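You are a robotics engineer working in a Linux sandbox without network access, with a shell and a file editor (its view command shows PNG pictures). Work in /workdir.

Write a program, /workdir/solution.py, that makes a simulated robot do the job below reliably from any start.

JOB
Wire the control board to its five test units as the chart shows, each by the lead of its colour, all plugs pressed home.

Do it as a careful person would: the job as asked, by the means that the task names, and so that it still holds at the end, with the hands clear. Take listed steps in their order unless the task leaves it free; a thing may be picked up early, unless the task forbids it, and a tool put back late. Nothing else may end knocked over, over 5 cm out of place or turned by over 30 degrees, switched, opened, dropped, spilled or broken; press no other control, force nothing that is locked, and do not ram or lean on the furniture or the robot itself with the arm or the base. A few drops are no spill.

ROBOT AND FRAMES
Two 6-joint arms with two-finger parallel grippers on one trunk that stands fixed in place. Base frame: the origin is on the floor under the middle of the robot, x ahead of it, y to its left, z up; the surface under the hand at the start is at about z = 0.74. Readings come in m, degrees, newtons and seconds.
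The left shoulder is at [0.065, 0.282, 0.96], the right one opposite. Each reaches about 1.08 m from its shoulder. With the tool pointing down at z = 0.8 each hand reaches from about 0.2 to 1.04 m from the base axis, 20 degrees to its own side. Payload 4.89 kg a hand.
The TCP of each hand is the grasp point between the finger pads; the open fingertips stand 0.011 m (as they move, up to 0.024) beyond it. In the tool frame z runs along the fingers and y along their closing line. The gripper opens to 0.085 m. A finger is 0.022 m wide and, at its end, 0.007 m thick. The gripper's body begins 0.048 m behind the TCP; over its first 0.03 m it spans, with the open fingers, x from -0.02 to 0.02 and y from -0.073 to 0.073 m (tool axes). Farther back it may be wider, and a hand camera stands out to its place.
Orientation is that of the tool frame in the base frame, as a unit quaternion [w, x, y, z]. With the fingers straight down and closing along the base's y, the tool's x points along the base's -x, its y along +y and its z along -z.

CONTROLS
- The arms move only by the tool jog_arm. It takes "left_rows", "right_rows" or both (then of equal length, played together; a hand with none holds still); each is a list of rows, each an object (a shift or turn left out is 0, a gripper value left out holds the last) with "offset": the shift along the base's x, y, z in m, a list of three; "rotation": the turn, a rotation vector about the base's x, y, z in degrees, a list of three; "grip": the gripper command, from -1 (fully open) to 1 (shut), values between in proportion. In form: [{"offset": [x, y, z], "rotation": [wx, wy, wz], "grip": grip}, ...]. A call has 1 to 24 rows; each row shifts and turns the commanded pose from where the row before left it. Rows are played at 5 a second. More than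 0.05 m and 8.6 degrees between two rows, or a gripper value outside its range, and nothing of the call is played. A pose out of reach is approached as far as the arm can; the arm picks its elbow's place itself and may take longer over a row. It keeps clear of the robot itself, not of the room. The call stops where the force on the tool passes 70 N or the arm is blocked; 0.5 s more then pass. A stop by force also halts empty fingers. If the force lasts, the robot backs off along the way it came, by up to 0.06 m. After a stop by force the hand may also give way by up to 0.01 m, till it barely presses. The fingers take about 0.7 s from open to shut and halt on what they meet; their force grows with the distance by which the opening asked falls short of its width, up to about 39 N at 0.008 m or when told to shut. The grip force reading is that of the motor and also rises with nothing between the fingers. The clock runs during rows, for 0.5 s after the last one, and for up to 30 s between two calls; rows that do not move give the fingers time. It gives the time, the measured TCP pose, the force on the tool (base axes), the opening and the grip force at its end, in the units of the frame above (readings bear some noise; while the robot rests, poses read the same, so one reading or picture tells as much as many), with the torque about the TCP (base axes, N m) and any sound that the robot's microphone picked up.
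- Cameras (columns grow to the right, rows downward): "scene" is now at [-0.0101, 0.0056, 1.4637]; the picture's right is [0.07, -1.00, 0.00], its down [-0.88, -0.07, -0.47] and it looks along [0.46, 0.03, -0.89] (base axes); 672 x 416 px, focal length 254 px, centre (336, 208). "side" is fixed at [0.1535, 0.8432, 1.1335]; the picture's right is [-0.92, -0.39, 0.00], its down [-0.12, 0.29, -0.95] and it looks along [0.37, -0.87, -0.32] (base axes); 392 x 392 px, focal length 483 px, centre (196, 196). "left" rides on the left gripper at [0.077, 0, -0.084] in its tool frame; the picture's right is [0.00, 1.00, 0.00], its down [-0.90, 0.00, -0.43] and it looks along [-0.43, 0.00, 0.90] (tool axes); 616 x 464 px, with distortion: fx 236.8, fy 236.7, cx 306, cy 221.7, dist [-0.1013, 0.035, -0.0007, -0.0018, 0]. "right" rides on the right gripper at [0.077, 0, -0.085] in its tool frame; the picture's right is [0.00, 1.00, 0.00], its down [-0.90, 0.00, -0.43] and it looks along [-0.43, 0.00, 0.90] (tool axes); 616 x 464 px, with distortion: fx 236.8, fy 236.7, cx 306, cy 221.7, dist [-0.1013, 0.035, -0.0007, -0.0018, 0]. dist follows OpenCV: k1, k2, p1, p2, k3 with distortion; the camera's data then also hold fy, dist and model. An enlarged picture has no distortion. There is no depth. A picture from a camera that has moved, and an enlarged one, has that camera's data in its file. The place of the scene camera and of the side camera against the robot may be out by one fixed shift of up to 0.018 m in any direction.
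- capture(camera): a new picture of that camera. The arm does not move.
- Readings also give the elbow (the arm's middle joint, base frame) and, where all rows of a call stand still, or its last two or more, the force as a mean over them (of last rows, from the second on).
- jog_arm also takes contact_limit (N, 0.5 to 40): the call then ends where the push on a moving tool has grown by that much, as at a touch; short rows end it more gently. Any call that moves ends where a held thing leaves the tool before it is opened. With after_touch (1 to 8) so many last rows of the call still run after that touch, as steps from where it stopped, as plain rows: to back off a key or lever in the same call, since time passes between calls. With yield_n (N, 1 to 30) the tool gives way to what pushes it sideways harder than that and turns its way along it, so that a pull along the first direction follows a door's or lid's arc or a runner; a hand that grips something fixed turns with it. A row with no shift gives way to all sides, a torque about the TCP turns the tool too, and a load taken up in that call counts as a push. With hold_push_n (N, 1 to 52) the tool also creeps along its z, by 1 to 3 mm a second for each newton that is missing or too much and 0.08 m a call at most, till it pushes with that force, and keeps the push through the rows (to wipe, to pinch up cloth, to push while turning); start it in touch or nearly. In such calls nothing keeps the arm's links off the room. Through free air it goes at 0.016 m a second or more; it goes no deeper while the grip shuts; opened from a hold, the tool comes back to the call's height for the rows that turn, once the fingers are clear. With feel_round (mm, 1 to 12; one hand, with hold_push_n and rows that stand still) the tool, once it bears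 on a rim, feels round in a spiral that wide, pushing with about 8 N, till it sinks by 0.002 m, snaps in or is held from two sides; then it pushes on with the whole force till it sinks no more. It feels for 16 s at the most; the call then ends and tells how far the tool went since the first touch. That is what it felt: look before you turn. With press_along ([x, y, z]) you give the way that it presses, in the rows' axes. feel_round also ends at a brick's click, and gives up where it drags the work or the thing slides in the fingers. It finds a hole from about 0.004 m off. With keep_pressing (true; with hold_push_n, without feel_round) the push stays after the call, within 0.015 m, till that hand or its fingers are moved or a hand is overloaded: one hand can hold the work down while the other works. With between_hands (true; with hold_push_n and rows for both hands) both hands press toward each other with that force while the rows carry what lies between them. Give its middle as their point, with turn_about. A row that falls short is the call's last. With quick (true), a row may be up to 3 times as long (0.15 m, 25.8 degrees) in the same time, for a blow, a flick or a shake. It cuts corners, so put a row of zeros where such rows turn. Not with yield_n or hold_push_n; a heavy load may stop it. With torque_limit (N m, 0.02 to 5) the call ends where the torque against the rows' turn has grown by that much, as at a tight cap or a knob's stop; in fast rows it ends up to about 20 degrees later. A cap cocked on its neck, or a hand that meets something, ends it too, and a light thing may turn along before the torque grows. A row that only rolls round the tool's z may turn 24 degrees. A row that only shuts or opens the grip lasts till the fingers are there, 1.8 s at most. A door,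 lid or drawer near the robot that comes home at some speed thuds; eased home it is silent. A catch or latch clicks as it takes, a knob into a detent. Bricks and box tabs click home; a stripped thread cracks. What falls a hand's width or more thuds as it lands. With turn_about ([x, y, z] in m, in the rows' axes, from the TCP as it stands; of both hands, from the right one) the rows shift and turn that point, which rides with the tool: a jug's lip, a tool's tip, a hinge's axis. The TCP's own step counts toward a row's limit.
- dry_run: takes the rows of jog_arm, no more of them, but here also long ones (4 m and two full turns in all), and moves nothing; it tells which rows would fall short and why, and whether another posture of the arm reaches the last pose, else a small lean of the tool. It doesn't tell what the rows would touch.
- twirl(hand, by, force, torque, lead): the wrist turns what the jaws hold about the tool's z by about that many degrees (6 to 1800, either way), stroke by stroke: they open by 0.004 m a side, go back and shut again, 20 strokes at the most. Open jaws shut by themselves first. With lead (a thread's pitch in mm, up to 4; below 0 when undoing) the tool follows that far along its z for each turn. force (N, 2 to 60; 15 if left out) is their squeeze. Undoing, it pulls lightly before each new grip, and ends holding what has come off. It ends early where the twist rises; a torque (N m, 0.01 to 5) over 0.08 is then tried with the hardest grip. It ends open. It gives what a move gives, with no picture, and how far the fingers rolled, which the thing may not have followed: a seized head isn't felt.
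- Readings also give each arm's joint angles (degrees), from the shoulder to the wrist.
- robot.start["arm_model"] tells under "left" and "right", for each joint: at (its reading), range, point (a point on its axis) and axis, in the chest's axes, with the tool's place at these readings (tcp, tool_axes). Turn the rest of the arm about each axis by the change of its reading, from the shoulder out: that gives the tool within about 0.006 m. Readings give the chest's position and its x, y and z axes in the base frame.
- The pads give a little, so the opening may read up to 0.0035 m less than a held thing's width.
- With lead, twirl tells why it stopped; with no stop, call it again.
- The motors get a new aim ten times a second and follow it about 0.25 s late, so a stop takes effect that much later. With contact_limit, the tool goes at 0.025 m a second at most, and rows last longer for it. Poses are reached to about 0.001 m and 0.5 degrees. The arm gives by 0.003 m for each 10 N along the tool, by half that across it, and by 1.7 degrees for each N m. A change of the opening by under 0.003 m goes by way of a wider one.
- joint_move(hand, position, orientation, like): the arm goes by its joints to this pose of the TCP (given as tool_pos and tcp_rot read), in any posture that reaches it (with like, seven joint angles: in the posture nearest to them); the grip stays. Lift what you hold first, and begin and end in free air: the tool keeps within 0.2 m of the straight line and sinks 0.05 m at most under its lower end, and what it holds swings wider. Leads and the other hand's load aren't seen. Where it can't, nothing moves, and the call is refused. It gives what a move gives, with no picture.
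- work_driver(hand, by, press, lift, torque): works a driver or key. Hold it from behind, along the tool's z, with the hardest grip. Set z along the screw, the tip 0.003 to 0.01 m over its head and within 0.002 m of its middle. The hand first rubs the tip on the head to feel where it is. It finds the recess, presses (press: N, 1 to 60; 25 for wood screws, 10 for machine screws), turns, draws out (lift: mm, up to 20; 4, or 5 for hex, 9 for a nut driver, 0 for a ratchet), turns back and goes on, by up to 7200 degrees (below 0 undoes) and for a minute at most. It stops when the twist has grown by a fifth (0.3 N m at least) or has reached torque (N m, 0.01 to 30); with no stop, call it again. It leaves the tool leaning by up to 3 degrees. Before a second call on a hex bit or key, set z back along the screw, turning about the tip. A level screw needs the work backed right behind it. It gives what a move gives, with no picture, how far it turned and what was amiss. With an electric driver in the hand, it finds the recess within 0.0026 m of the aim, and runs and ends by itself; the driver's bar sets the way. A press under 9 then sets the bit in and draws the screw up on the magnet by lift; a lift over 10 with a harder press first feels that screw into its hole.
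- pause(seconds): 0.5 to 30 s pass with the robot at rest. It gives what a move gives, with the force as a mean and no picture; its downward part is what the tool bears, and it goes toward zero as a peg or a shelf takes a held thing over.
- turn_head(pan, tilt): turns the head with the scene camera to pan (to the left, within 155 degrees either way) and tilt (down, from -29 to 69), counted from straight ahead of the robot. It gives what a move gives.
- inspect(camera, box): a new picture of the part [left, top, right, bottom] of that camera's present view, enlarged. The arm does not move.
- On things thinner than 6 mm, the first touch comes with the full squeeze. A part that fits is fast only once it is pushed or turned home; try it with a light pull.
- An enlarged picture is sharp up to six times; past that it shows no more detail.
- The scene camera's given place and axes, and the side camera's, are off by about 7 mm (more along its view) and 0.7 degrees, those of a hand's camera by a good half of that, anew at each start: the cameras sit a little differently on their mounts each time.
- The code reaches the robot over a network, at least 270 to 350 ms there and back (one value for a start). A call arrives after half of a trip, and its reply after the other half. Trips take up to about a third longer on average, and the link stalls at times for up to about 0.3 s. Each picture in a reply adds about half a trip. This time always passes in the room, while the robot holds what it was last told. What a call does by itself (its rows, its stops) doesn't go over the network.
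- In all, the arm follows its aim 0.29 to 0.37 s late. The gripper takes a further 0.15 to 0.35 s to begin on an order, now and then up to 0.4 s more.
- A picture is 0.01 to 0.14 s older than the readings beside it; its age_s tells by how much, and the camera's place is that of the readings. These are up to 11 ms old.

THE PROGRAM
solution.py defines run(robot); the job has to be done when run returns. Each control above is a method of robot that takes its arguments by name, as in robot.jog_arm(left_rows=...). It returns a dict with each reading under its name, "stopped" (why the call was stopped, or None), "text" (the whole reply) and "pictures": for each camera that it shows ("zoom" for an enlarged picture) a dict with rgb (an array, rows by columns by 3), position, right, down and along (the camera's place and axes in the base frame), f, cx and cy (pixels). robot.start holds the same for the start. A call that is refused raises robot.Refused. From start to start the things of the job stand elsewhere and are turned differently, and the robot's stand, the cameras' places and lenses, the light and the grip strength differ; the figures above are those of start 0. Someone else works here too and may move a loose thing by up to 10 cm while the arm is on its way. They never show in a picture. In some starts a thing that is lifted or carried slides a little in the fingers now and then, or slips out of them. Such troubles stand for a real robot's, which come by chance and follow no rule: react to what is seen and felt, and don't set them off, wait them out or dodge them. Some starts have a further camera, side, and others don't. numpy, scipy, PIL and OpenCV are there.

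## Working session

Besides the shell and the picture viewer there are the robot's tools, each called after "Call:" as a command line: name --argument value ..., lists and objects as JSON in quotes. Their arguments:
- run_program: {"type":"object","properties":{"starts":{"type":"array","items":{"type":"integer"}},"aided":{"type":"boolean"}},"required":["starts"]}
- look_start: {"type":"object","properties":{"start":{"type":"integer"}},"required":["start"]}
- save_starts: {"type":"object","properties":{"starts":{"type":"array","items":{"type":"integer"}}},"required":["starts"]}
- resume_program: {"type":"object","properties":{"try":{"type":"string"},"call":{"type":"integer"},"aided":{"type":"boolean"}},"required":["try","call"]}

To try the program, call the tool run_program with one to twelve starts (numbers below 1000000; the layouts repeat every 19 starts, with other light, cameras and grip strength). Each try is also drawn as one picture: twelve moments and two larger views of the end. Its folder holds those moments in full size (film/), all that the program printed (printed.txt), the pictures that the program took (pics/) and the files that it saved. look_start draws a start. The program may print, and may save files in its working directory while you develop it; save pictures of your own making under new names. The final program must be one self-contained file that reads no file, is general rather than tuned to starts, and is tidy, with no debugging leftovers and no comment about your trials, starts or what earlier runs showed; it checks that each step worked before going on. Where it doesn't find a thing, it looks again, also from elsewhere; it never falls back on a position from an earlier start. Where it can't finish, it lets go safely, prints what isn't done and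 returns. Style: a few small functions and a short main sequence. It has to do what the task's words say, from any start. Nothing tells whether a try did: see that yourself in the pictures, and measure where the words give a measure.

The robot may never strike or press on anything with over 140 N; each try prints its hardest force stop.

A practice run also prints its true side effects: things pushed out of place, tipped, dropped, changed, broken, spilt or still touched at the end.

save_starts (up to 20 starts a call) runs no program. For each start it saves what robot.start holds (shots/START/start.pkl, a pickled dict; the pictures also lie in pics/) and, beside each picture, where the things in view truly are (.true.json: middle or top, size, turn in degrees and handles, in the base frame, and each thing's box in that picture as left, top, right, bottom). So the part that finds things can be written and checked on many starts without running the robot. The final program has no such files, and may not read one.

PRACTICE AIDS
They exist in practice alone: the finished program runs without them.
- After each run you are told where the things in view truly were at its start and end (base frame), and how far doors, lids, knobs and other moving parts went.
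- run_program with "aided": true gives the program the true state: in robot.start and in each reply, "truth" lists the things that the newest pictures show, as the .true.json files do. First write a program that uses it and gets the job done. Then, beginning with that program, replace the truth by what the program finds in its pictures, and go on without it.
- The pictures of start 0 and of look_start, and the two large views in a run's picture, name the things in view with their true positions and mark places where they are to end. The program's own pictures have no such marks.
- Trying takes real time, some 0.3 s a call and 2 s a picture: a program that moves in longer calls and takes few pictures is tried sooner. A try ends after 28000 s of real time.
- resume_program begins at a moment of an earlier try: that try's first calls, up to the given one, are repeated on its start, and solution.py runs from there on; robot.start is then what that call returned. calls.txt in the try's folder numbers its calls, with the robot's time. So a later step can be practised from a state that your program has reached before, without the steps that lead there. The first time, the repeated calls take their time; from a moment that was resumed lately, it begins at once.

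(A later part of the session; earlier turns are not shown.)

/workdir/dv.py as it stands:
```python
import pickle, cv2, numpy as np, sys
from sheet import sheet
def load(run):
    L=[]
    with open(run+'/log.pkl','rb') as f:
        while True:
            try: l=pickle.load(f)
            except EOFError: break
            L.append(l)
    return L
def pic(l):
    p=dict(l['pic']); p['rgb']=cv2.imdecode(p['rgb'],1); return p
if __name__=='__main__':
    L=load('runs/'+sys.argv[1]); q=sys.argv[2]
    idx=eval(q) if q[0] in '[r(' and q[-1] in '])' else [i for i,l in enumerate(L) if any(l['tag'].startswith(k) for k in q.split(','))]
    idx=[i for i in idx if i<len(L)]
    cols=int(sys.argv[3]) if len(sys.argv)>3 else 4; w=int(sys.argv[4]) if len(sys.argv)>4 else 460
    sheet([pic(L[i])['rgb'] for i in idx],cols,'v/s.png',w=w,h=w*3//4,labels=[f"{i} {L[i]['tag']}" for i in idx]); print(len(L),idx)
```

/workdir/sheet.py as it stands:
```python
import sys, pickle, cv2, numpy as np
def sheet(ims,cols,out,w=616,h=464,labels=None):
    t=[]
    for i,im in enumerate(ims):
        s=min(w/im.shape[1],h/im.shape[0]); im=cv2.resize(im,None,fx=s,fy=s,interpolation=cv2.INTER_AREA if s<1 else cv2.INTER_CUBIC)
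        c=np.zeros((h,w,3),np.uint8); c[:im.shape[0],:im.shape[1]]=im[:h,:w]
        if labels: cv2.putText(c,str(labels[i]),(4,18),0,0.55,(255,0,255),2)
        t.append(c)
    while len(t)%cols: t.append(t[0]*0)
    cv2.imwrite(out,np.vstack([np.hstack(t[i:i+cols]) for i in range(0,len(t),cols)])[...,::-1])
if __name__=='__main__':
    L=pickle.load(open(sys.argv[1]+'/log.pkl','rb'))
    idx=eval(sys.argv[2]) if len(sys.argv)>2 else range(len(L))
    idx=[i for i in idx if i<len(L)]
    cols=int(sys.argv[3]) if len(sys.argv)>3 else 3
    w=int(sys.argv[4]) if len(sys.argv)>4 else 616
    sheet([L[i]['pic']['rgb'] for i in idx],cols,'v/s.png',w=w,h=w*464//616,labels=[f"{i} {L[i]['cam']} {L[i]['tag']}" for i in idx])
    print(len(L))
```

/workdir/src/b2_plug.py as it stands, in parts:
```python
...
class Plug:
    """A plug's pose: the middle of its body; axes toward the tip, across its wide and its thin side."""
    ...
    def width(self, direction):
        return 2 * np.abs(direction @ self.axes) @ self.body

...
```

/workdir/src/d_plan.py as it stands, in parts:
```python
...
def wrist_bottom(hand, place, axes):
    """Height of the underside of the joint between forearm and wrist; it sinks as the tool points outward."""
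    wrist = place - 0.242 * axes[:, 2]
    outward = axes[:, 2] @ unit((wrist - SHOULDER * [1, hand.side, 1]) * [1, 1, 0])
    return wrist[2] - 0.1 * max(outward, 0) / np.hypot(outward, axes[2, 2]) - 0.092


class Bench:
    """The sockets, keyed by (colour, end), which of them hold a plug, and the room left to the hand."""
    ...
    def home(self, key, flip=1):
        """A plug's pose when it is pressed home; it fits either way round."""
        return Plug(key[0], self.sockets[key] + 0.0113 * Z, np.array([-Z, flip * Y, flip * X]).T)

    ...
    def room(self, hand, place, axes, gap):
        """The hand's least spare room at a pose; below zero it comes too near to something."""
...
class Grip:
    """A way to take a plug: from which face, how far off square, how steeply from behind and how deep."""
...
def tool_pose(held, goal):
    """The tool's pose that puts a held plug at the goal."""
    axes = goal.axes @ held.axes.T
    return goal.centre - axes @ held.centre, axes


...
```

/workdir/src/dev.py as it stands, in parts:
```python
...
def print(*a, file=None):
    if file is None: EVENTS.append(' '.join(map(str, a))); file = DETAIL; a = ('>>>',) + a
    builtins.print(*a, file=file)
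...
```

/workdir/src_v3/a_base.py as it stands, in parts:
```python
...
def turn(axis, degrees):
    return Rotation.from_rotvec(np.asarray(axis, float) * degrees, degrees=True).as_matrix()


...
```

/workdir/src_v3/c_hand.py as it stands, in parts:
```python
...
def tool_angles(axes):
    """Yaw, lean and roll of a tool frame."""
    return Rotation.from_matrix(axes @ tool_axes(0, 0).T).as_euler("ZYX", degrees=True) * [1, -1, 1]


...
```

```bash
cd /workdir && sed -n '/#213 /,/#233 /p' runs/019_start2/detail.txt | cut -c1-260 | grep -v " pic " | head -24; echo; grep -E "^  #4(1[5-9]|2[0-2]) " runs/019_start4/detail.txt | cut -c1-300; echo; grep -h "out of reach" runs/019_*/detail.txt runs/013_*/detail.txt | grep -v ">>>" | sed -E 's/.*\(row [0-9]+: ([^;]*);.*/\1/' | sort | uniq -c; cat > t26.py <<'E'
exec(open('off.py').read())
run='019_start2'; W=pickle.load(open(f'runs/{run}/wiring.pkl','rb'))[0]; B=Bench(W)
class H: side=-1
for col in ('white','yellow','blue'):
  for filled in ([(col,'port')],):
    B.filled=set(filled)
    plug=Plug(col,np.array([.25,-.1,.748]),turn(Z,-150)@turn(X,90))
    for slant in (25,31,37,43,49,55):
        held=Grip(270,0,slant,0.005).held(plug)
        for flip in (1,-1):
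            place,axes=tool_pose(held,B.home((col,'unit'),flip))
            if axes[1,2]>0: print(col,slant,tool_angles(axes),'room %.1f'%(1e3*B.room(H,place,axes,held.width(Y)+0.007)),'wrist %.0f'%(1e3*(wrist_bottom(H,place,axes)-B.table)))
E
python3 t26.py
```

```text
= plug_spots ([ 0.2483 -0.0419  0.7495], [0.4744 0.2719 0.7865], [0.5068 0.1487 0.7865], [0.5074 0.2661 0.7865])  cpu 0.2
measure_plug right  white [ 0.2483 -0.0419  0.7495] 
  #214 t=409.7 R 3  [0.3694, 0.028, 0.96] [ -0. -10.   0.] F [0.3, -0.5, -0.6] gap 0.0853 
  #216 t=412.4 R 6  [0.2906, -0.1141, 0.9607] [ -0. -10.  -0.] F [-0.2, 1.4, 0.4] gap 0.0853 
= fit_plug white[ 0.2476 -0.041   0.7484][179.  -8. -89.] q0.61 ERR [-0.4  0.   0.4] dtilt -15 cpu 2.0
= measure_plug white[ 0.2476 -0.041   0.7484][179.  -8. -89.] q0.61 ERR [-0.4  0.   0.4] dtilt -15 cpu 2.1
grip_to_seat right  white[ 0.2476 -0.041   0.7484][179.  -8. -89.] q0.61 0.0 
= grip_to_seat None  cpu 0.4
grip_to_seat left  white[ 0.2476 -0.041   0.7484][179.  -8. -89.] q0.61 0.0 
= grip_to_seat None  cpu 0.4
grip_to_move right  white[ 0.2476 -0.041   0.7484][179.  -8. -89.] q0.61 0.0 
= grip_to_move Grip(270,-8,43,0.003)  cpu 0.4
pick_up right  white[ 0.2476 -0.041   0.7484][179.  -8. -89.] q0.61 Grip(270,-8,43,0.003) 
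  #219 t=418.8 R 2  [0.2906, -0.114, 0.9607] [ -0. -10.  -0.] F [-0.2, 0.0, -0.1] gap 0.0253 
  #220 t=422.2 R 12  [0.264, -0.0422, 0.8044] [  8. -54.  12.] F [0.6, 0.4, -0.4] gap 0.0253 
= fit_again white[ 0.2474 -0.0408  0.7484][179.  -8. -89.] q0.86 ERR [-0.6  0.2  0.4] dtilt -15 cpu 0.6
  #222 t=425.6 R 2 {'contact_limit': 7} [0.2678, -0.0431, 0.78] [  8. -54.  12.] F [0.4, -0.3, 0.3] gap 0.0253 
  #223 t=427.1 R 2 {'contact_limit': 7} [0.2671, -0.044, 0.7794] [  8. -54.  12.] F [-0.4, -0.9, -0.6] gap 0.0253 
  #224 t=428.8 R 2 {'contact_limit': 7} [0.2661, -0.0428, 0.7662] [  9. -54.  12.] F [-0.5, 0.6, -0.5] gap 0.0253 
  #225 t=430.3 R 2 {'contact_limit': 7} [0.2669, -0.0438, 0.7671] [  8. -54.  12.] F [1.0, 0.3, -1.3] gap 0.0253 
  #226 t=432.4 R 2  [0.267, -0.0436, 0.7674] [  8. -54.  12.] F [0.2, -0.2, 1.7] gap 0.0128 
  #227 t=434.2 R 4  [0.2687, -0.0399, 0.858] [  8. -54.  12.] F [-0.1, 0.5, -0.5] gap 0.0128 
= pick_up white[-0.0041 -0.      0.0269][  0. -47. -90.] q0.86  cpu 0.7
>>> white lead: the plug cannot be seated as it is held

  #415 t=828.6 R 2 {'contact_limit': 7} [0.4802, -0.2902, 0.8127] [ 0. 41. -0.] F [-0.1, -0.1, -0.4] gap 0.0132 
  #416 t=830.0 R 2 {'contact_limit': 7} [0.4794, -0.2902, 0.8136] [ 0. 41. -0.] F [-0.6, 0.7, 0.4] gap 0.0132 
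  #417 t=834.7 R 5 {'hold_push_n': 16, 'feel_round': 6, 'press_along': [0, 0, -1]} [0.4775, -0.2896, 0.8014] [-1. 43. -0.] F [0.1, 0.0, 1.1] gap 0.0132 stopped in row 5 (right hand): it sank and bears again, or is held from two sides; the commanded pose is now the measured one the right tool went si
  #418 t=836.1 R 2  [0.4783, -0.2897, 0.8017] [ 0. 41. -0.] F [0.6, 0.1, -1.0] gap 0.0132 
  #419 t=838.1 R 5 {'hold_push_n': 26, 'press_along': [0, 0, -1]} [0.4779, -0.2897, 0.8012] [-0. 42. -0.] F [-0.1, -0.8, 27.1] gap 0.0132 
  #420 t=840.1 R 5 {'hold_push_n': 2, 'press_along': [0, 0, -1]} [0.4783, -0.2897, 0.8015] [-0. 41. -0.] F [0.6, 0.9, 3.9] gap 0.0132 
  #421 t=841.8 R 2  [0.4781, -0.2896, 0.8012] [ 0. 41. -0.] F [0.8, 0.4, 2.7] gap 0.0222 
  #422 t=843.2 R 6  [0.4419, -0.2893, 0.8423] [-0. 41. -0.] F [-1.3, 0.0, 0.3] gap 0.0222  right hand out of reach, approached as far as the arm can: row 2 (row 2: the arm would meet the robot's body; short by 0.008 m and 0.0 degrees)

      2 joint 3 at its end (1 is at the shoulder)
     18 the arm would meet the other arm
     43 the arm would meet the robot's body
white 25 [90. 25.  0.] room 0.4 wrist 189
white 31 [90. 31.  0.] room -1.3 wrist 180
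white 37 [90. 37.  0.] room -4.3 wrist 167
white 43 [90. 43.  0.] room -5.3 wrist 150
white 49 [90. 49.  0.] room -7.9 wrist 131
white 55 [90. 55.  0.] room -9.2 wrist 109
yellow 25 [90. 25.  0.] room 0.4 wrist 182
yellow 31 [90. 31.  0.] room -1.2 wrist 171
yellow 37 [90. 37.  0.] room -4.1 wrist 158
yellow 43 [90. 43.  0.] room -5.4 wrist 143
yellow 49 [90. 49.  0.] room -8.0 wrist 128
yellow 55 [90. 55.  0.] room -9.0 wrist 110
blue 25 [90. 25.  0.] room 1.5 wrist 194
blue 31 [90. 31.  0.] room 0.4 wrist 182
blue 37 [90. 37.  0.] room 0.6 wrist 167
blue 43 [90. 43.  0.] room 2.3 wrist 150
blue 49 [90. 49.  0.] room 0.4 wrist 131
blue 55 [90. 55.  0.] room 0.7 wrist 110
```

```bash
cd /workdir && python3 dv.py 019_start16 "range(2,21)" 5 390
```

```text
120 [2, 3, 4, 5, 6, 7, 8, 9, 10, 11, 12, 13, 14, 15, 16, 17, 18, 19, 20]
```

View /workdir/v/s.png

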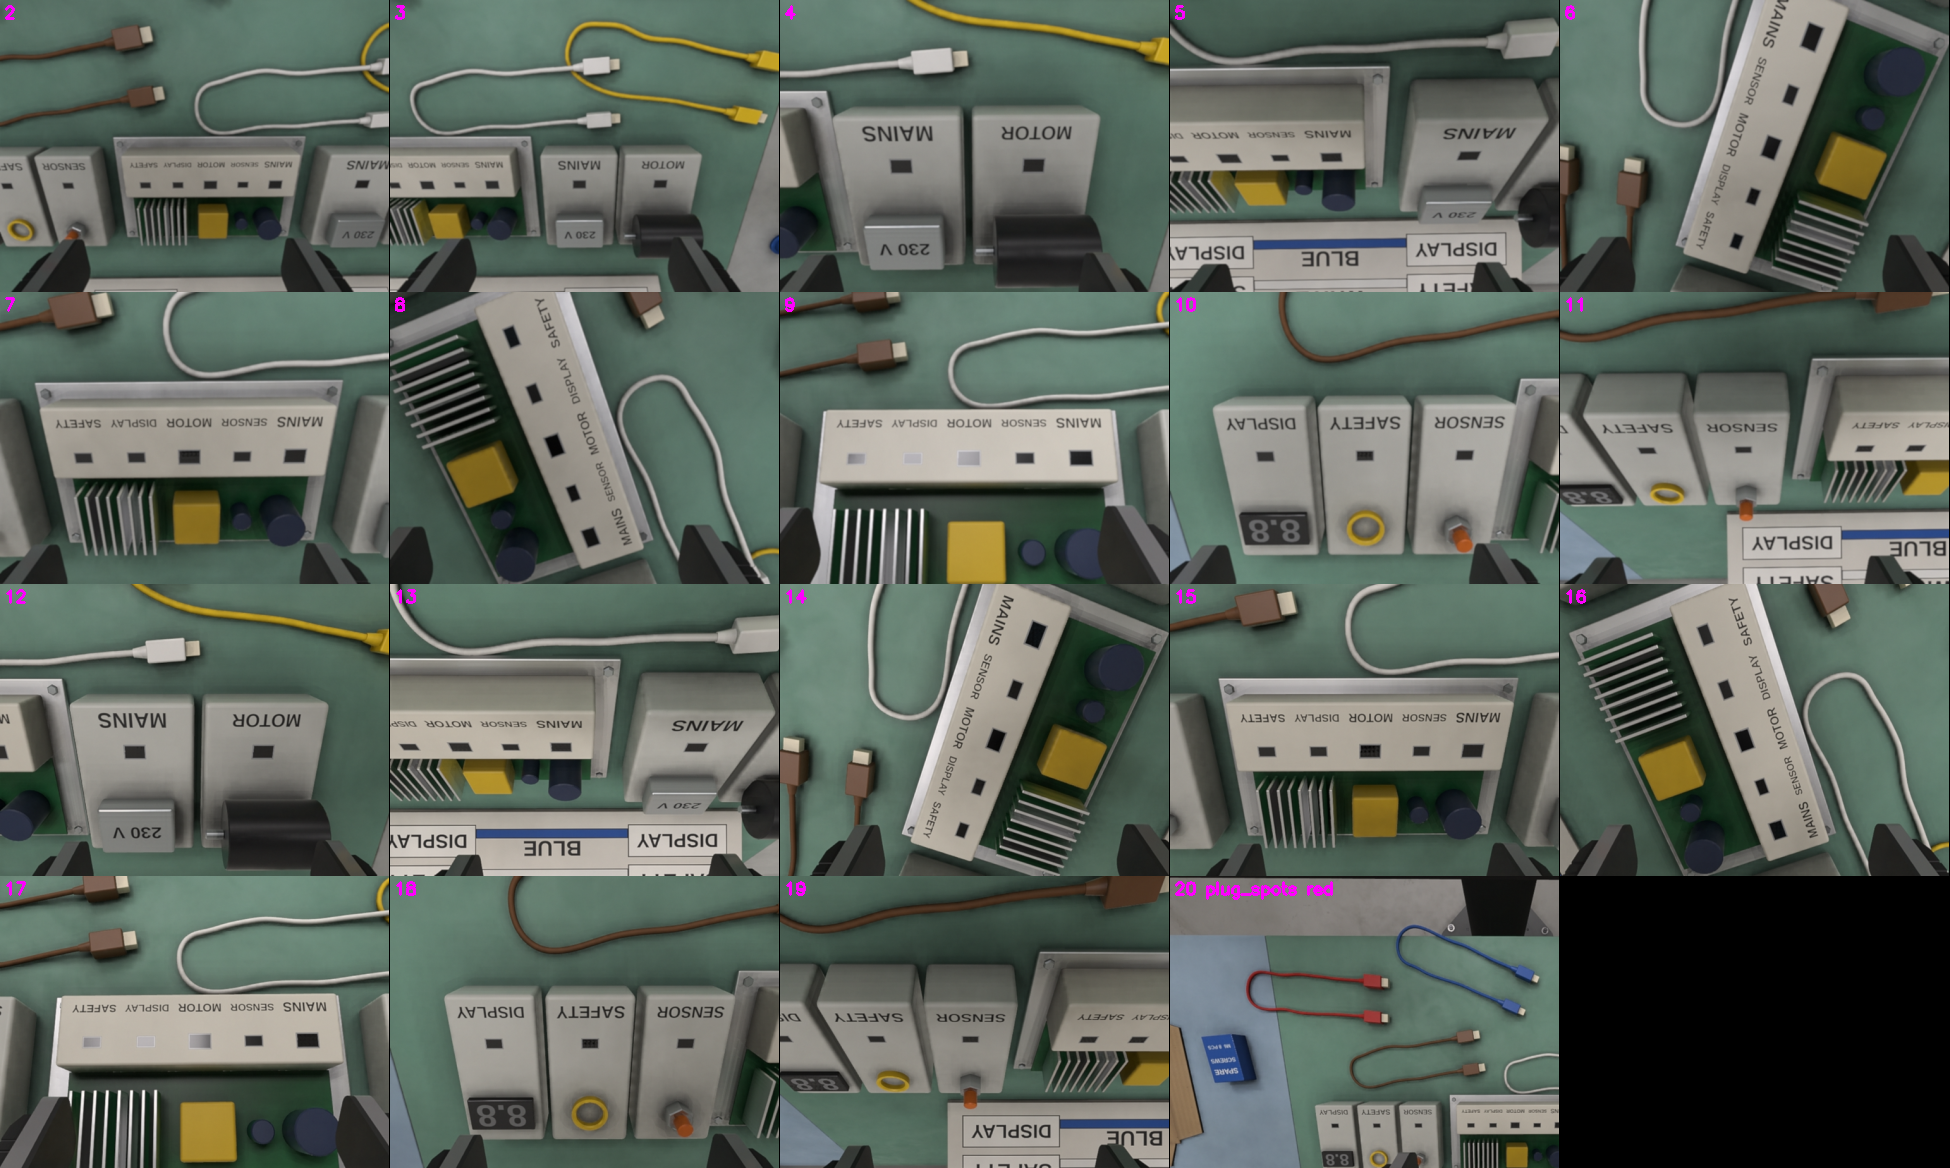

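```bash
cd /workdir; ls; ls src; wc -l src/*; cat build.sh; cat src/a_base.py
```

```text
__pycache__
build.sh
cal0.pkl
chk.py
chk2.py
dv.py
ev.py
exp.py
exp1.py
held.pkl
held13.pkl
hist.py
ik.py
keep_dev.py
lib0.py
meas.py
mkheld.py
mont.py
off.py
pics
plan.py
runs
seat.py
sheet.py
shots
solution.py
src
src_v1
src_v2
src_v3
start0
t1.py
t10.py
t11.py
t12.py
t13.py
t14.py
t15.py
t16.py
t17.py
t18.py
t19.py
t2.py
t20.py
t21.py
t22.py
t23.py
t24.py
t25.py
t26.py
t3.py
t4.py
t5.py
t6.py
t7.py
t8.py
t9.py
tri.py
v
a_base.py
b2_plug.py
b_survey.py
c_hand.py
d_plan.py
dev.py
e_work.py
probe.py
proto.py
reach.py
  109 src/a_base.py
  212 src/b2_plug.py
  141 src/b_survey.py
  172 src/c_hand.py
  151 src/d_plan.py
  111 src/dev.py
  305 src/e_work.py
   25 src/probe.py
   92 src/proto.py
   31 src/reach.py
 1349 total
#!/bin/sh
cd /workdir/src
cat a_base.py b_survey.py b2_plug.py c_hand.py d_plan.py e_work.py $1 > ../solution.py
python3 -m py_compile ../solution.py && wc -l ../solution.py
"""Wire the control board to its five test units as the chart shows."""
from itertools import product

import cv2
import numpy as np
from scipy.linalg import block_diag
from scipy.optimize import least_squares, linear_sum_assignment
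from scipy.spatial.transform import Rotation

X, Y, Z = np.eye(3)
TABLE_Z = 0.74            # rough height of the bench; the survey measures it
SOCKET_HEIGHT = 0.037     # socket mouths above the bench
BENCH_DEPTH = 0.262       # how far the bench reaches in front of the sockets
LABEL_BEFORE = 0.024      # a socket's name is printed this far in front of it
TINTS = {"brown": (0.5, 0.33, 0.22), "red": (0.8, 0.18, 0.16), "yellow": (0.95, 0.8, 0.2),
         "white": (1.0, 1.0, 1.0), "blue": (0.16, 0.32, 0.7)}
ORDER = ("red", "brown", "white", "yellow", "blue")
# Hue, its tolerance, least and most saturation, least brightness; after white balance.
HUES = {"brown": (26, 15, 0.24, 0.72, 0.1), "red": (358, 12, 0.42, 1.1, 0.1), "yellow": (52, 13, 0.42, 1.1, 0.25),
        "white": (0, 190, -1, 0.15, 0.5), "blue": (218, 16, 0.42, 1.1, 0.15), "blade": (50, 190, -1, 0.17, 0.5)}
# Half sizes of a plug's body and blade: along it, across its wide side, across its thin side.
LARGE = np.array([[0.0117, 0.0078, 0.00633], [0.0044, 0.0056, 0.0035]])
SMALL = np.array([[0.0117, 0.00633, 0.00633], [0.0044, 0.0042, 0.00215]])
SIZES = {"brown": LARGE, "red": LARGE, "yellow": SMALL, "white": SMALL, "blue": SMALL}
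ROUND = 0.002             # radius of the body's edges
SHOULDER = np.array([0.065, 0.282, 0.96])     # of the left arm, as is PARKING
PARKING = np.array([0.45, 0.33, 1.38])
WIDEST = 0.085            # the gripper's full opening
FINGER_END = 0.0235       # how far the nearly shut fingers reach beyond the TCP
# The hand's cross-sections: distance behind the finger ends, half width, reach beyond the pad, room to keep.
SECTIONS = np.array([[0, 0.011, 0.007, 0.0009], [0.009, 0.011, 0.0105, 0.0012], [0.032, 0.011, 0.012, 0.002],
                     [0.042, 0.014, 0.032, 0.003], [0.075, 0.02, 0.046, 0.006], [0.105, 0.036, 0.056, 0.01],
                     [0.135, 0.045, 0.04, 0.015], [0.32, 0.06, 0.05, 0.02]])
# Corners of what stands about a socket, from the middle of its mouth.
HOUSING = np.array([[-0.039, -0.036, -0.05], [0.09, 0.036, 0]])
FITTINGS = {"port": np.array([[-0.056, -0.038, -0.05], [0.09, 0.038, -0.028]]),
            "unit": np.array([[0.041, -0.028, -0.05], [0.09, 0.028, 0.038]])}
SEATED = np.array([[-0.0065, -0.008, 0], [0.0065, 0.008, 0.036]])
RANDOM = np.random.default_rng(0)


class Trouble(Exception):
    """A step did not work."""


def unit(v):
    return v / np.linalg.norm(v)


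def turn(axis, degrees):
    return Rotation.from_rotvec(np.asarray(axis, float) * degrees, degrees=True).as_matrix()


def tool_axes(yaw, lean, roll=0):
    """Tool pointing down, its fingers swung aside by roll and ahead by lean, then turned by yaw."""
    return turn(Z, yaw) @ turn(Y, -lean) @ turn(X, roll) @ np.diag([-1.0, 1.0, -1.0])


class View:
    """An undistorted picture with the place of its camera."""

    def __init__(self, picture, white=1.0):
        self.rgb = np.float32(picture["rgb"] / white)
        self.f = picture["f"]
        self.centre = np.array([picture["cx"], picture["cy"]]) - 0.5
        self.place = np.array(picture["position"], float)
        self.axes = np.array([picture[k] for k in ("right", "down", "along")], float).T
        self.given = self.place, self.axes

    def correct(self, error):
        """Apply a mounting error: shift and turn in the camera's axes, shift in the base's."""
        place, axes = self.given
        self.place = place + axes @ error[:3] + error[6:]
        self.axes = axes @ Rotation.from_rotvec(error[3:6]).as_matrix()
        return self

    def pixel(self, points):
        local = (points - self.place) @ self.axes
        return self.centre + self.f * local[..., :2] / np.maximum(local[..., 2:], 1e-3)

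    def point(self, pixel, height):
        ray = self.axes @ np.append((np.asarray(pixel) - self.centre) / self.f, 1)
        return self.place + ray * (height - self.place[2]) / ray[2]

    def sees(self, points, margin=0):
        pixel = self.pixel(points)
        return ((pixel >= margin) & (pixel <= np.array(self.rgb.shape[1::-1]) - 1 - margin)).all(-1)

    def sample(self, points, image=None):
        """The picture's values at a two-dimensional array of points in the room."""
        pixel = self.pixel(points).astype(np.float32)
        image = self.rgb if image is None else image
        return cv2.remap(image, pixel, None, cv2.INTER_LINEAR, borderMode=cv2.BORDER_REPLICATE)


def plan_grid(centre, half_x, half_y, step):
    """Points of a level rectangle, laid out as the robot would read it."""
    rows, columns = round(half_x / step), round(half_y / step)
    down, right = np.mgrid[-rows:rows + 1, -columns:columns + 1]
    return centre - step * (down[..., None] * X + right[..., None] * Y)


def ink(rgb, size):
    """How much darker each pixel is than the surface around it, from 0 to 1."""
    grey = cv2.GaussianBlur(rgb.mean(2), (0, 0), 0.6)
    paper = cv2.morphologyEx(grey, cv2.MORPH_CLOSE, np.ones((size, size), np.uint8))
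    return 1 - (grey + 1) / (paper + 1)
```

```bash
cd /workdir; cat src/b_survey.py
```

```text
# ---------------------------------------------------------------- chart, sockets and labels

def word_shape(rgb):
    """A printed word, cut to its bounds and scaled so that two prints can be compared."""
    dark = ink(rgb, 15)
    count, parts, stats, _ = cv2.connectedComponentsWithStats(np.uint8(dark > 0.5 * dark.max()))
    letters = [i for i in range(1, count)
               if 0.6 * stats[1:, 3].max() < stats[i, 3] and stats[i, 2] > 1]
    left, top, width, height = cv2.boundingRect(np.uint8(np.isin(parts, letters)))
    shape = cv2.resize(dark[top:top + height, left:left + width], (72, 14), interpolation=cv2.INTER_AREA)
    shape = cv2.GaussianBlur(shape, (0, 0), 1.0)
    return unit((shape - shape.mean()).ravel())


def chart_boxes(rgb):
    """Corners of the outlined name boxes, clockwise from the top left."""
    for level in (0.12, 0.08, 0.16, 0.05):
        outlines, _ = cv2.findContours(np.uint8(ink(rgb, 21) < level), cv2.RETR_LIST, cv2.CHAIN_APPROX_NONE)
        boxes = []
        for outline in outlines:
            hull = cv2.convexHull(outline)
            corners = cv2.approxPolyDP(hull, 0.03 * cv2.arcLength(hull, True), True)[:, 0]
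            short, long = sorted(cv2.minAreaRect(hull)[1])
            if len(corners) == 4 and short > 14 and 2.2 < long / short < 4 \
                    and cv2.contourArea(outline) > 0.7 * short * long:
                offsets = (corners - corners.mean(0)) / [3, 1]
                boxes.append(np.float32(corners[np.argsort(np.arctan2(*offsets.T[::-1]))]))
        if len(boxes) >= 10:
            size = np.median([cv2.contourArea(box) for box in boxes])
            boxes = [box for box in boxes if 0.6 < cv2.contourArea(box) / size < 1.6]
        if len(boxes) == 10:
            return boxes
    raise Trouble("the chart's boxes were not found")


def straightened(rgb, corners):
    frame = np.float32([[-2, -3], [122, -3], [122, 43], [-2, 43]])
    return cv2.warpPerspective(rgb, cv2.getPerspectiveTransform(np.float32(corners), frame), (120, 40))


def read_chart(rgb):
    """The chart's lines as {colour: (shape of the port's name, shape of the unit's name)}."""
    boxes = sorted(chart_boxes(rgb), key=lambda box: box[:, 0].mean())
    ports, units = (sorted(side, key=lambda box: box[:, 1].mean()) for side in (boxes[:5], boxes[5:]))
    names, misfits = [], []
    for port, device in zip(ports, units):
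        names.append([word_shape(straightened(rgb, box)) for box in (port, device)])
        paper = np.percentile(straightened(rgb, port), 75, axis=(0, 1))
        between = straightened(rgb, [port[1], device[0], device[3], port[2]]) / paper
        lines = cv2.blur(np.float32(np.percentile(between, 75, axis=1)), (1, 5))
        bar = lines[lines.sum(1).argmin()]
        misfits.append([np.linalg.norm(bar - tint) for tint in TINTS.values()])
    _, colours = linear_sum_assignment(misfits)
    return {list(TINTS)[colour]: pair for colour, pair in zip(colours, names)}


def socket_marks(view, height):
    """Middles of the small dark rectangles on light faces that lie at this height."""
    step = 0.0005
    grid = plan_grid(view.point(np.array(view.rgb.shape[1::-1]) / 2, height), 0.2, 0.4, step)
    plan = view.sample(grid)
    dark = ink(plan, 25)
    outlines, _ = cv2.findContours(np.uint8(dark > 0.17), cv2.RETR_LIST, cv2.CHAIN_APPROX_NONE)
    marks = []
    for outline in outlines:
        left, top, width, depth = cv2.boundingRect(outline)
        if not (17 <= width <= 34 and 9 <= depth <= 24 and 1.15 < width / depth < 2.2
                and cv2.contourArea(outline) > 0.72 * (width - 1) * (depth - 1) and min(left, top) > 8):
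            continue
        around = np.s_[top - 8:top + depth + 8, left - 8:left + width + 8]
        rim = np.ones(dark[around].shape, bool)
        rim[4:-4, 4:-4] = False
        face = np.median(plan[around][rim], 0)
        if dark[around][rim].mean() < 0.06 and face.min() > 0.75 * face.max() and view.sees(grid[around]).all():
            weight = np.clip(dark[around] * 6 - 0.6, 0, 1) * ~rim
            marks.append(np.tensordot(weight, grid[around], 2) / weight.sum())
    return marks


def in_one_row(marks):
    """The most marks that stand on one line across the bench, from right to left."""
    marks = np.reshape(sorted(marks, key=lambda mark: mark[1]), (-1, 3))
    best = marks[:0]
    for i, first in enumerate(marks):
        for last in marks[i + 1:]:
            along = unit(last - first)
            row = marks[np.abs((marks - first) @ np.cross(Z, along)) < 0.004]
            if along[1] > 0.95 and len(row) > len(best):
                best = row
    return best


def adjust(views, sockets, offset):
    """Sockets and the hand camera's mounting error that agree best with all the views."""
    sightings = []
    for view in views:
        for mark in socket_marks(view, sockets[:, 2].mean()):
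            gaps = np.linalg.norm(sockets - mark, axis=1)
            if gaps.min() < 0.014:
                sightings.append((view, gaps.argmin(), view.pixel(mark)))
    if np.bincount([index for _, index, _ in sightings], minlength=len(sockets)).min() < 1:
        raise Trouble("a socket was not seen from near")

    def misfit(values):
        error, places = np.r_[values[:6], offset], values[6:].reshape(-1, 3)
        pixels = [view.correct(error).pixel(places[index]) - seen for view, index, seen in sightings]
        level = places[:, 2] - places[:, 2].mean()
        return np.r_[np.ravel(pixels), level / 0.001, values[:3] / 0.02, values[3:6] / 0.03]

    fit = least_squares(misfit, np.r_[np.zeros(6), sockets.ravel()], loss="soft_l1", f_scale=0.4, x_scale=0.001)
    if np.median(np.abs(fit.fun)) > 0.6:
        raise Trouble("the views of the sockets disagree")
    return fit.x[6:].reshape(-1, 3), np.r_[fit.x[:6], offset]


def label_shape(views, socket, half_width):
    """The word printed before a socket, from the view that shows it largest."""
    grid = plan_grid(socket - LABEL_BEFORE * X, 0.0075, half_width, 0.0003)
    showing = [view for view in views if view.sees(grid).all()]
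    if not showing:
        raise Trouble("a label was not seen")
    view = max(showing, key=lambda v: cv2.contourArea(np.float32(v.pixel(grid[[0, 0, -1, -1], [0, -1, -1, 0]]))))
    return word_shape(view.sample(grid))


def assign_sockets(chart, sockets, views):
    """{colour: (board port, unit socket)}; the board's ports are the five closest together."""
    first = np.argmin(sockets[4:, 1] - sockets[:-4, 1])
    on_board = np.isin(np.arange(10), np.arange(first, first + 5))
    sides = []
    for side, group in enumerate((sockets[on_board], sockets[~on_board])):
        half_width = min(np.diff(group[:, 1]).min() / 2, 0.024)
        labels = [label_shape(views, socket, half_width) for socket in group]
        likeness = np.array([[words[side] @ label for label in labels] for words in chart.values()])
        rows, columns = linear_sum_assignment(-likeness)
        if (likeness.argmax(1) != columns).sum() > 1 or likeness[rows, columns].mean() < 0.6:
            raise Trouble("the labels do not match the chart")
        sides.append(group[columns])
    return dict(zip(chart, zip(*sides)))
```

```bash
cd /workdir; cat src/b2_plug.py
```

```text
# ---------------------------------------------------------------- seeing plugs

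class Plug:
    """A plug's pose: the middle of its body; axes toward the tip, across its wide and its thin side."""

    def __init__(self, colour, centre, axes, quality=0.0):
        self.colour, self.centre, self.axes, self.quality = colour, centre, axes, quality
        self.body, self.blade = SIZES[colour]

    @property
    def tip(self):
        return self.centre + (self.body[0] + 2 * self.blade[0]) * self.axes[:, 0]

    def carried(self, place, axes):
        """This pose, given in a frame with that place and those axes, in the frame outside."""
        return Plug(self.colour, place + axes @ self.centre, axes @ self.axes, self.quality)

    def seen_from(self, place, axes):
        return self.carried(-axes.T @ place, axes.T)

    def width(self, direction):
        return 2 * np.abs(direction @ self.axes) @ self.body

    def squared(self, direction):
        """This pose, turned a little so that one of its side faces looks along the direction."""
        face = self.axes[:, 1 + np.abs(direction @ self.axes[:, 1:]).argmax()]
        change = Rotation.align_vectors([direction * np.sign(direction @ face)], [face])[0].as_matrix()
        return Plug(self.colour, self.centre.copy(), change @ self.axes, self.quality)


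def colour_map(view, colour):
    """How well each pixel fits a colour, from 0 to 1."""
    hue, tolerance, palest, deepest, darkest = HUES[colour]
    h, s, v = cv2.split(cv2.cvtColor(cv2.GaussianBlur(view.rgb, (0, 0), 0.8), cv2.COLOR_RGB2HSV))
    margins = [(tolerance - np.abs((h - hue + 180) % 360 - 180)) / 6, (s - palest) / 0.08,
               (deepest - s) / 0.08, (v - darkest) / (0.4 * darkest)]
    return np.clip(np.min(margins, 0) + 0.5, 0, 1)


def slopes(image, blur):
    image = cv2.GaussianBlur(image, (0, 0), blur)
    return [cv2.Sobel(image, cv2.CV_32F, dx, 1 - dx, scale=1 / 8) for dx in (1, 0)]


def edge_map(view):
    """Thin edges, each with its strength along twice its angle."""
    dx, dy = slopes(np.log(view.rgb + 0.06), 1.2)
    thin = cv2.Canny(np.int16(dx * 4000), np.int16(dy * 4000), 16, 32, L2gradient=True) > 0
    power = (dx * dx + dy * dy).sum(2) + 1e-9
    weight = thin / (power + 0.025 * np.sqrt(power))
    return np.dstack([(dx * dx - dy * dy).sum(2) * weight, (2 * dx * dy).sum(2) * weight])


def box_edges(half):
    """Points on a box's edges, with each edge's direction, its two faces' normals and the length stood for."""
    samples = []
    for axis in range(3):
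        along, first, second = np.roll(np.eye(3), -axis, 0)
        count = max(2, round(half[axis] / 0.0015))
        for a, b in ((1, 1), (1, -1), (-1, 1), (-1, -1)):
            for share in (np.arange(count) + 0.5) * 2 / count - 1:
                point = (share * along + a * first + b * second) * half
                samples.append([point, along, a * first, b * second, np.full(3, 2000 * half[axis] / count)])
    return np.array(samples).transpose(1, 0, 2)


def behind_box(points, eye, half):
    ray = eye - points + 1e-9
    near, far = (-half - points) / ray, (half - points) / ray
    return np.maximum(np.minimum(near, far).max(-1), 0) < np.maximum(near, far).min(-1)


class PlugMatcher:
    """Scores poses of a plug by how its outline, edges and colours meet those in some views."""

    def __init__(self, colour, views, centre, seated=False):
        self.colour, self.views, self.seated = colour, views, seated
        body, blade = SIZES[colour]
        self.parts = [(np.zeros(3), body, ROUND, box_edges(body - ROUND)),
                      ((body[0] + blade[0]) * X, blade, 0.0004, box_edges(blade - 0.0004))]
        self.spine = np.outer([-0.024, -0.02, -0.016, -0.007, 0, 0.007, 0.016, 0.019], X)
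        self.scales = [view.f / ((centre - view.place) @ view.axes[:, 2]) for view in views]
        self.maps = [(edge_map(view), colour_map(view, colour), colour_map(view, "blade")) for view in views]
        self.fields = {}

    def blurred(self, blur):
        if blur not in self.fields:
            self.fields[blur] = []
            for scale, (edges, *colours) in zip(self.scales, self.maps):
                size = max(blur * scale, 1.0)
                near_edges = cv2.GaussianBlur(edges, (0, 0), size)
                parts = [np.dstack([near_edges, *slopes(colour, size)]) * size * 2.5 for colour in colours]
                self.fields[blur].append((parts, cv2.GaussianBlur(np.dstack(colours), (0, 0), size)))
        return self.fields[blur]

    def outline(self, part, eye):
        """Edge points of a part as seen from the eye, their outward normals, weights and which are its rim."""
        middle, _, radius, (points, along, first, second, length) = self.parts[part]
        sight = eye - middle - points
        sight /= np.linalg.norm(sight, axis=-1, keepdims=True)
        away, toward = np.sort([(sight * first).sum(-1), (sight * second).sum(-1)], 0)
        rim = away < 0
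        normal = np.cross(along, sight)
        foreshortening = np.linalg.norm(normal, axis=-1, keepdims=True) + 1e-9
        normal *= np.sign((normal * (first + second)).sum(-1, keepdims=True)) / foreshortening
        points = middle + points + radius * np.where(rim[..., None], normal, (first + second) * 0.707)
        other, half = self.parts[1 - part][:2]
        shown = np.where(rim, toward > 0, np.clip(away / 0.2 - 0.5, 0, 1))
        shown *= ~behind_box(points - other, eye - other, half - 0.0003)
        if part:  # the blade's root counts only where it stands clear of the body's front edge
            shown *= np.where((first + second)[:, 0] < 0, np.clip(sight[..., 0] / 0.12 - 0.7, 0, 1), 1)
        return points, normal, shown * length[:, 0] * foreshortening[..., 0], rim

    def score(self, centres, axes, blur):
        total, to_room = 0, axes.transpose(0, 2, 1)
        for view, (fields, colours) in zip(self.views, self.blurred(blur)):
            eye = (view.place - centres)[:, None] @ axes
            for part, field in enumerate(fields[:1] if self.seated else fields):
                points, normal, weight, rim = self.outline(part, eye)
                right, down = ((normal @ to_room) @ view.axes[:, :2]).transpose(2, 0, 1)
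                size = np.hypot(right, down) + 1e-9
                right, down = right / size, down / size
                cos2, sin2, rise_x, rise_y = view.sample(centres[:, None] + points @ to_room, field).transpose(2, 0, 1)
                edge = np.clip(cos2 * (right ** 2 - down ** 2) + sin2 * 2 * right * down, 0, 1)
                fall = -(rise_x * right + rise_y * down)
                total += (weight * np.where(rim, edge + fall - 0.3, 0.7 * edge - 0.15)).sum(1) * (1 + 0.5 * part)
            own, pale = view.sample(centres[:, None] + self.spine @ to_room, colours).transpose(2, 0, 1)
            total += 8 * (own[:, :6] - 1).sum(1) + 8 * (pale[:, 6:] - 1).sum(1) * (not self.seated)
        return total / (100 * len(self.views))

    def refine(self, plug, blur, steps_to_pose, rounds, prior):
        """The best pose near a given one, by drawing poses ever closer about the best so far."""
        mean, spread = np.zeros(len(steps_to_pose)), np.eye(len(steps_to_pose))
        for _ in range(rounds):
            steps = np.vstack([mean, mean + RANDOM.normal(size=(63, len(mean))) @ np.linalg.cholesky(spread).T])
            shifts, turns = np.hsplit(steps @ steps_to_pose, 2)
            centres, axes = plug.centre + shifts, Rotation.from_rotvec(turns, degrees=True).as_matrix() @ plug.axes
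            scores = self.score(centres, axes, blur) - (prior(centres, axes) if prior else 0)
            order = np.argsort(-scores)[:10]
            spread = 0.6 * spread + 0.04 * (steps[order] - mean).T @ (steps[order] - mean)
            mean = steps[order].mean(0)
        return Plug(self.colour, centres[order[0]], axes[order[0]], scores[order[0]])

    def best(self, guesses, shifts=(X, Y, Z), turns=(X, Y, Z), prior=None, near=False):
        """The best pose that the guesses lead to by shifts along and turns about the given axes."""
        stages = (5, 0.0015, 0.002, 18, 7), (3, 0.0006, 0.001, 9, 12), (1, 0.0003, 0.0005, 4, 22)
        for keep, blur, shift, twist, rounds in stages[near:]:
            freedom = block_diag(shift * np.array(shifts), twist * np.array(turns))
            guesses = [self.refine(plug, blur, freedom, rounds, prior) for plug in guesses]
            guesses = sorted(guesses, key=lambda plug: -plug.quality)[:keep]
        return guesses[0]


def lumps(view, colour, centre, reach):
    """Places, at the centre's height, of patches of a colour that are thicker than a cord."""
    step = max(reach / 300, 0.0003)
    grid = plan_grid(centre, reach, reach, step)
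    mask = (view.sample(grid, colour_map(view, colour)) > 0.5) & view.sees(grid)
    thickness = cv2.distanceTransform(np.uint8(mask), cv2.DIST_L2, 5) * step
    count, parts = cv2.connectedComponents(np.uint8(thickness > 0.0044))
    cores = [parts == i for i in range(1, count)]
    return [grid[core].mean(0) for core in cores if core.sum() * step ** 2 > 2e-5 and thickness[core].max() < 0.014]


def meeting_point(views, points):
    """The point nearest to each view's line of sight through its point, and how far it misses them."""
    rays = [unit(point - view.place) for view, point in zip(views, points)]
    across = [np.eye(3) - np.outer(ray, ray) for ray in rays]
    point = np.linalg.solve(sum(across), sum(a @ view.place for a, view in zip(across, views)))
    return point, max(np.linalg.norm(a @ (point - view.place)) for a, view in zip(across, views))


def fit_plug(colour, views, centre):
    guesses = [Plug(colour, centre, turn(Z, yaw) @ turn(Y, 10) @ turn(X, roll))
               for yaw in range(0, 360, 45) for roll in (0, 60, 120)]
    return PlugMatcher(colour, views, centre).best(guesses)


def fit_held_plug(view, expected, closing):
    """The pose of a plug between the pads, which may have slid or swivelled from the expected one."""
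    def prior(centres, frames):
        misfits = [(centres - expected.centre) @ unit(expected.centre - view.place) / 0.002,
                   np.linalg.norm(frames[:, :, 0] - expected.axes[:, 0], axis=1) / 0.12]
        return 0.12 * (1 - 1 / (1 + np.square(misfits))).sum(0)

    def slipped(slide, swivel):
        centre = expected.centre + slide * expected.axes[:, 0]
        return Plug(expected.colour, centre, turn(closing, swivel) @ expected.axes)

    matcher = PlugMatcher(expected.colour, [view], expected.centre)
    much = [slipped(*slip) for slip in product((-0.008, -0.002, 0.003, 0.009), (-30, -10, 10, 30))]
    little = [slipped(slide, 0) for slide in (-0.006, -0.003, 0, 0.003, 0.006)]
    fits = [matcher.best(guesses, turns=[closing], prior=prior, near=guesses is little) for guesses in (much, little)]
    return max(fits, key=lambda fit: fit.quality)


def fit_again(view, plug):
    """The pose of a lying plug that may have been nudged since it was measured."""
    guesses = [Plug(plug.colour, plug.centre + shift, plug.axes) for shift in 0.005 * np.array([0 * X, X, -X, Y, -Y])]
    return PlugMatcher(plug.colour, [view], plug.centre).best(guesses, shifts=[X, Y], turns=[Z])


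def fit_seated_plug(view, home):
    """The pose of a plug whose blade is in its socket, though it may lean and stand out."""
    def prior(centres, frames):
        aside = centres + 0.016 * frames[:, :, 0] - home.centre
        return 0.04 * np.square(aside[:, :2] / [0.0005, 0.001]).sum(1) + 2 * np.square(frames[:, :2, 0]).sum(1)

    guesses = [Plug(home.colour, home.centre + height * Z, home.axes) for height in (-0.001, 0, 0.002, 0.004, 0.007)]
    return PlugMatcher(home.colour, [view], home.centre, seated=True).best(guesses, turns=[X, Y], prior=prior, near=True)
```

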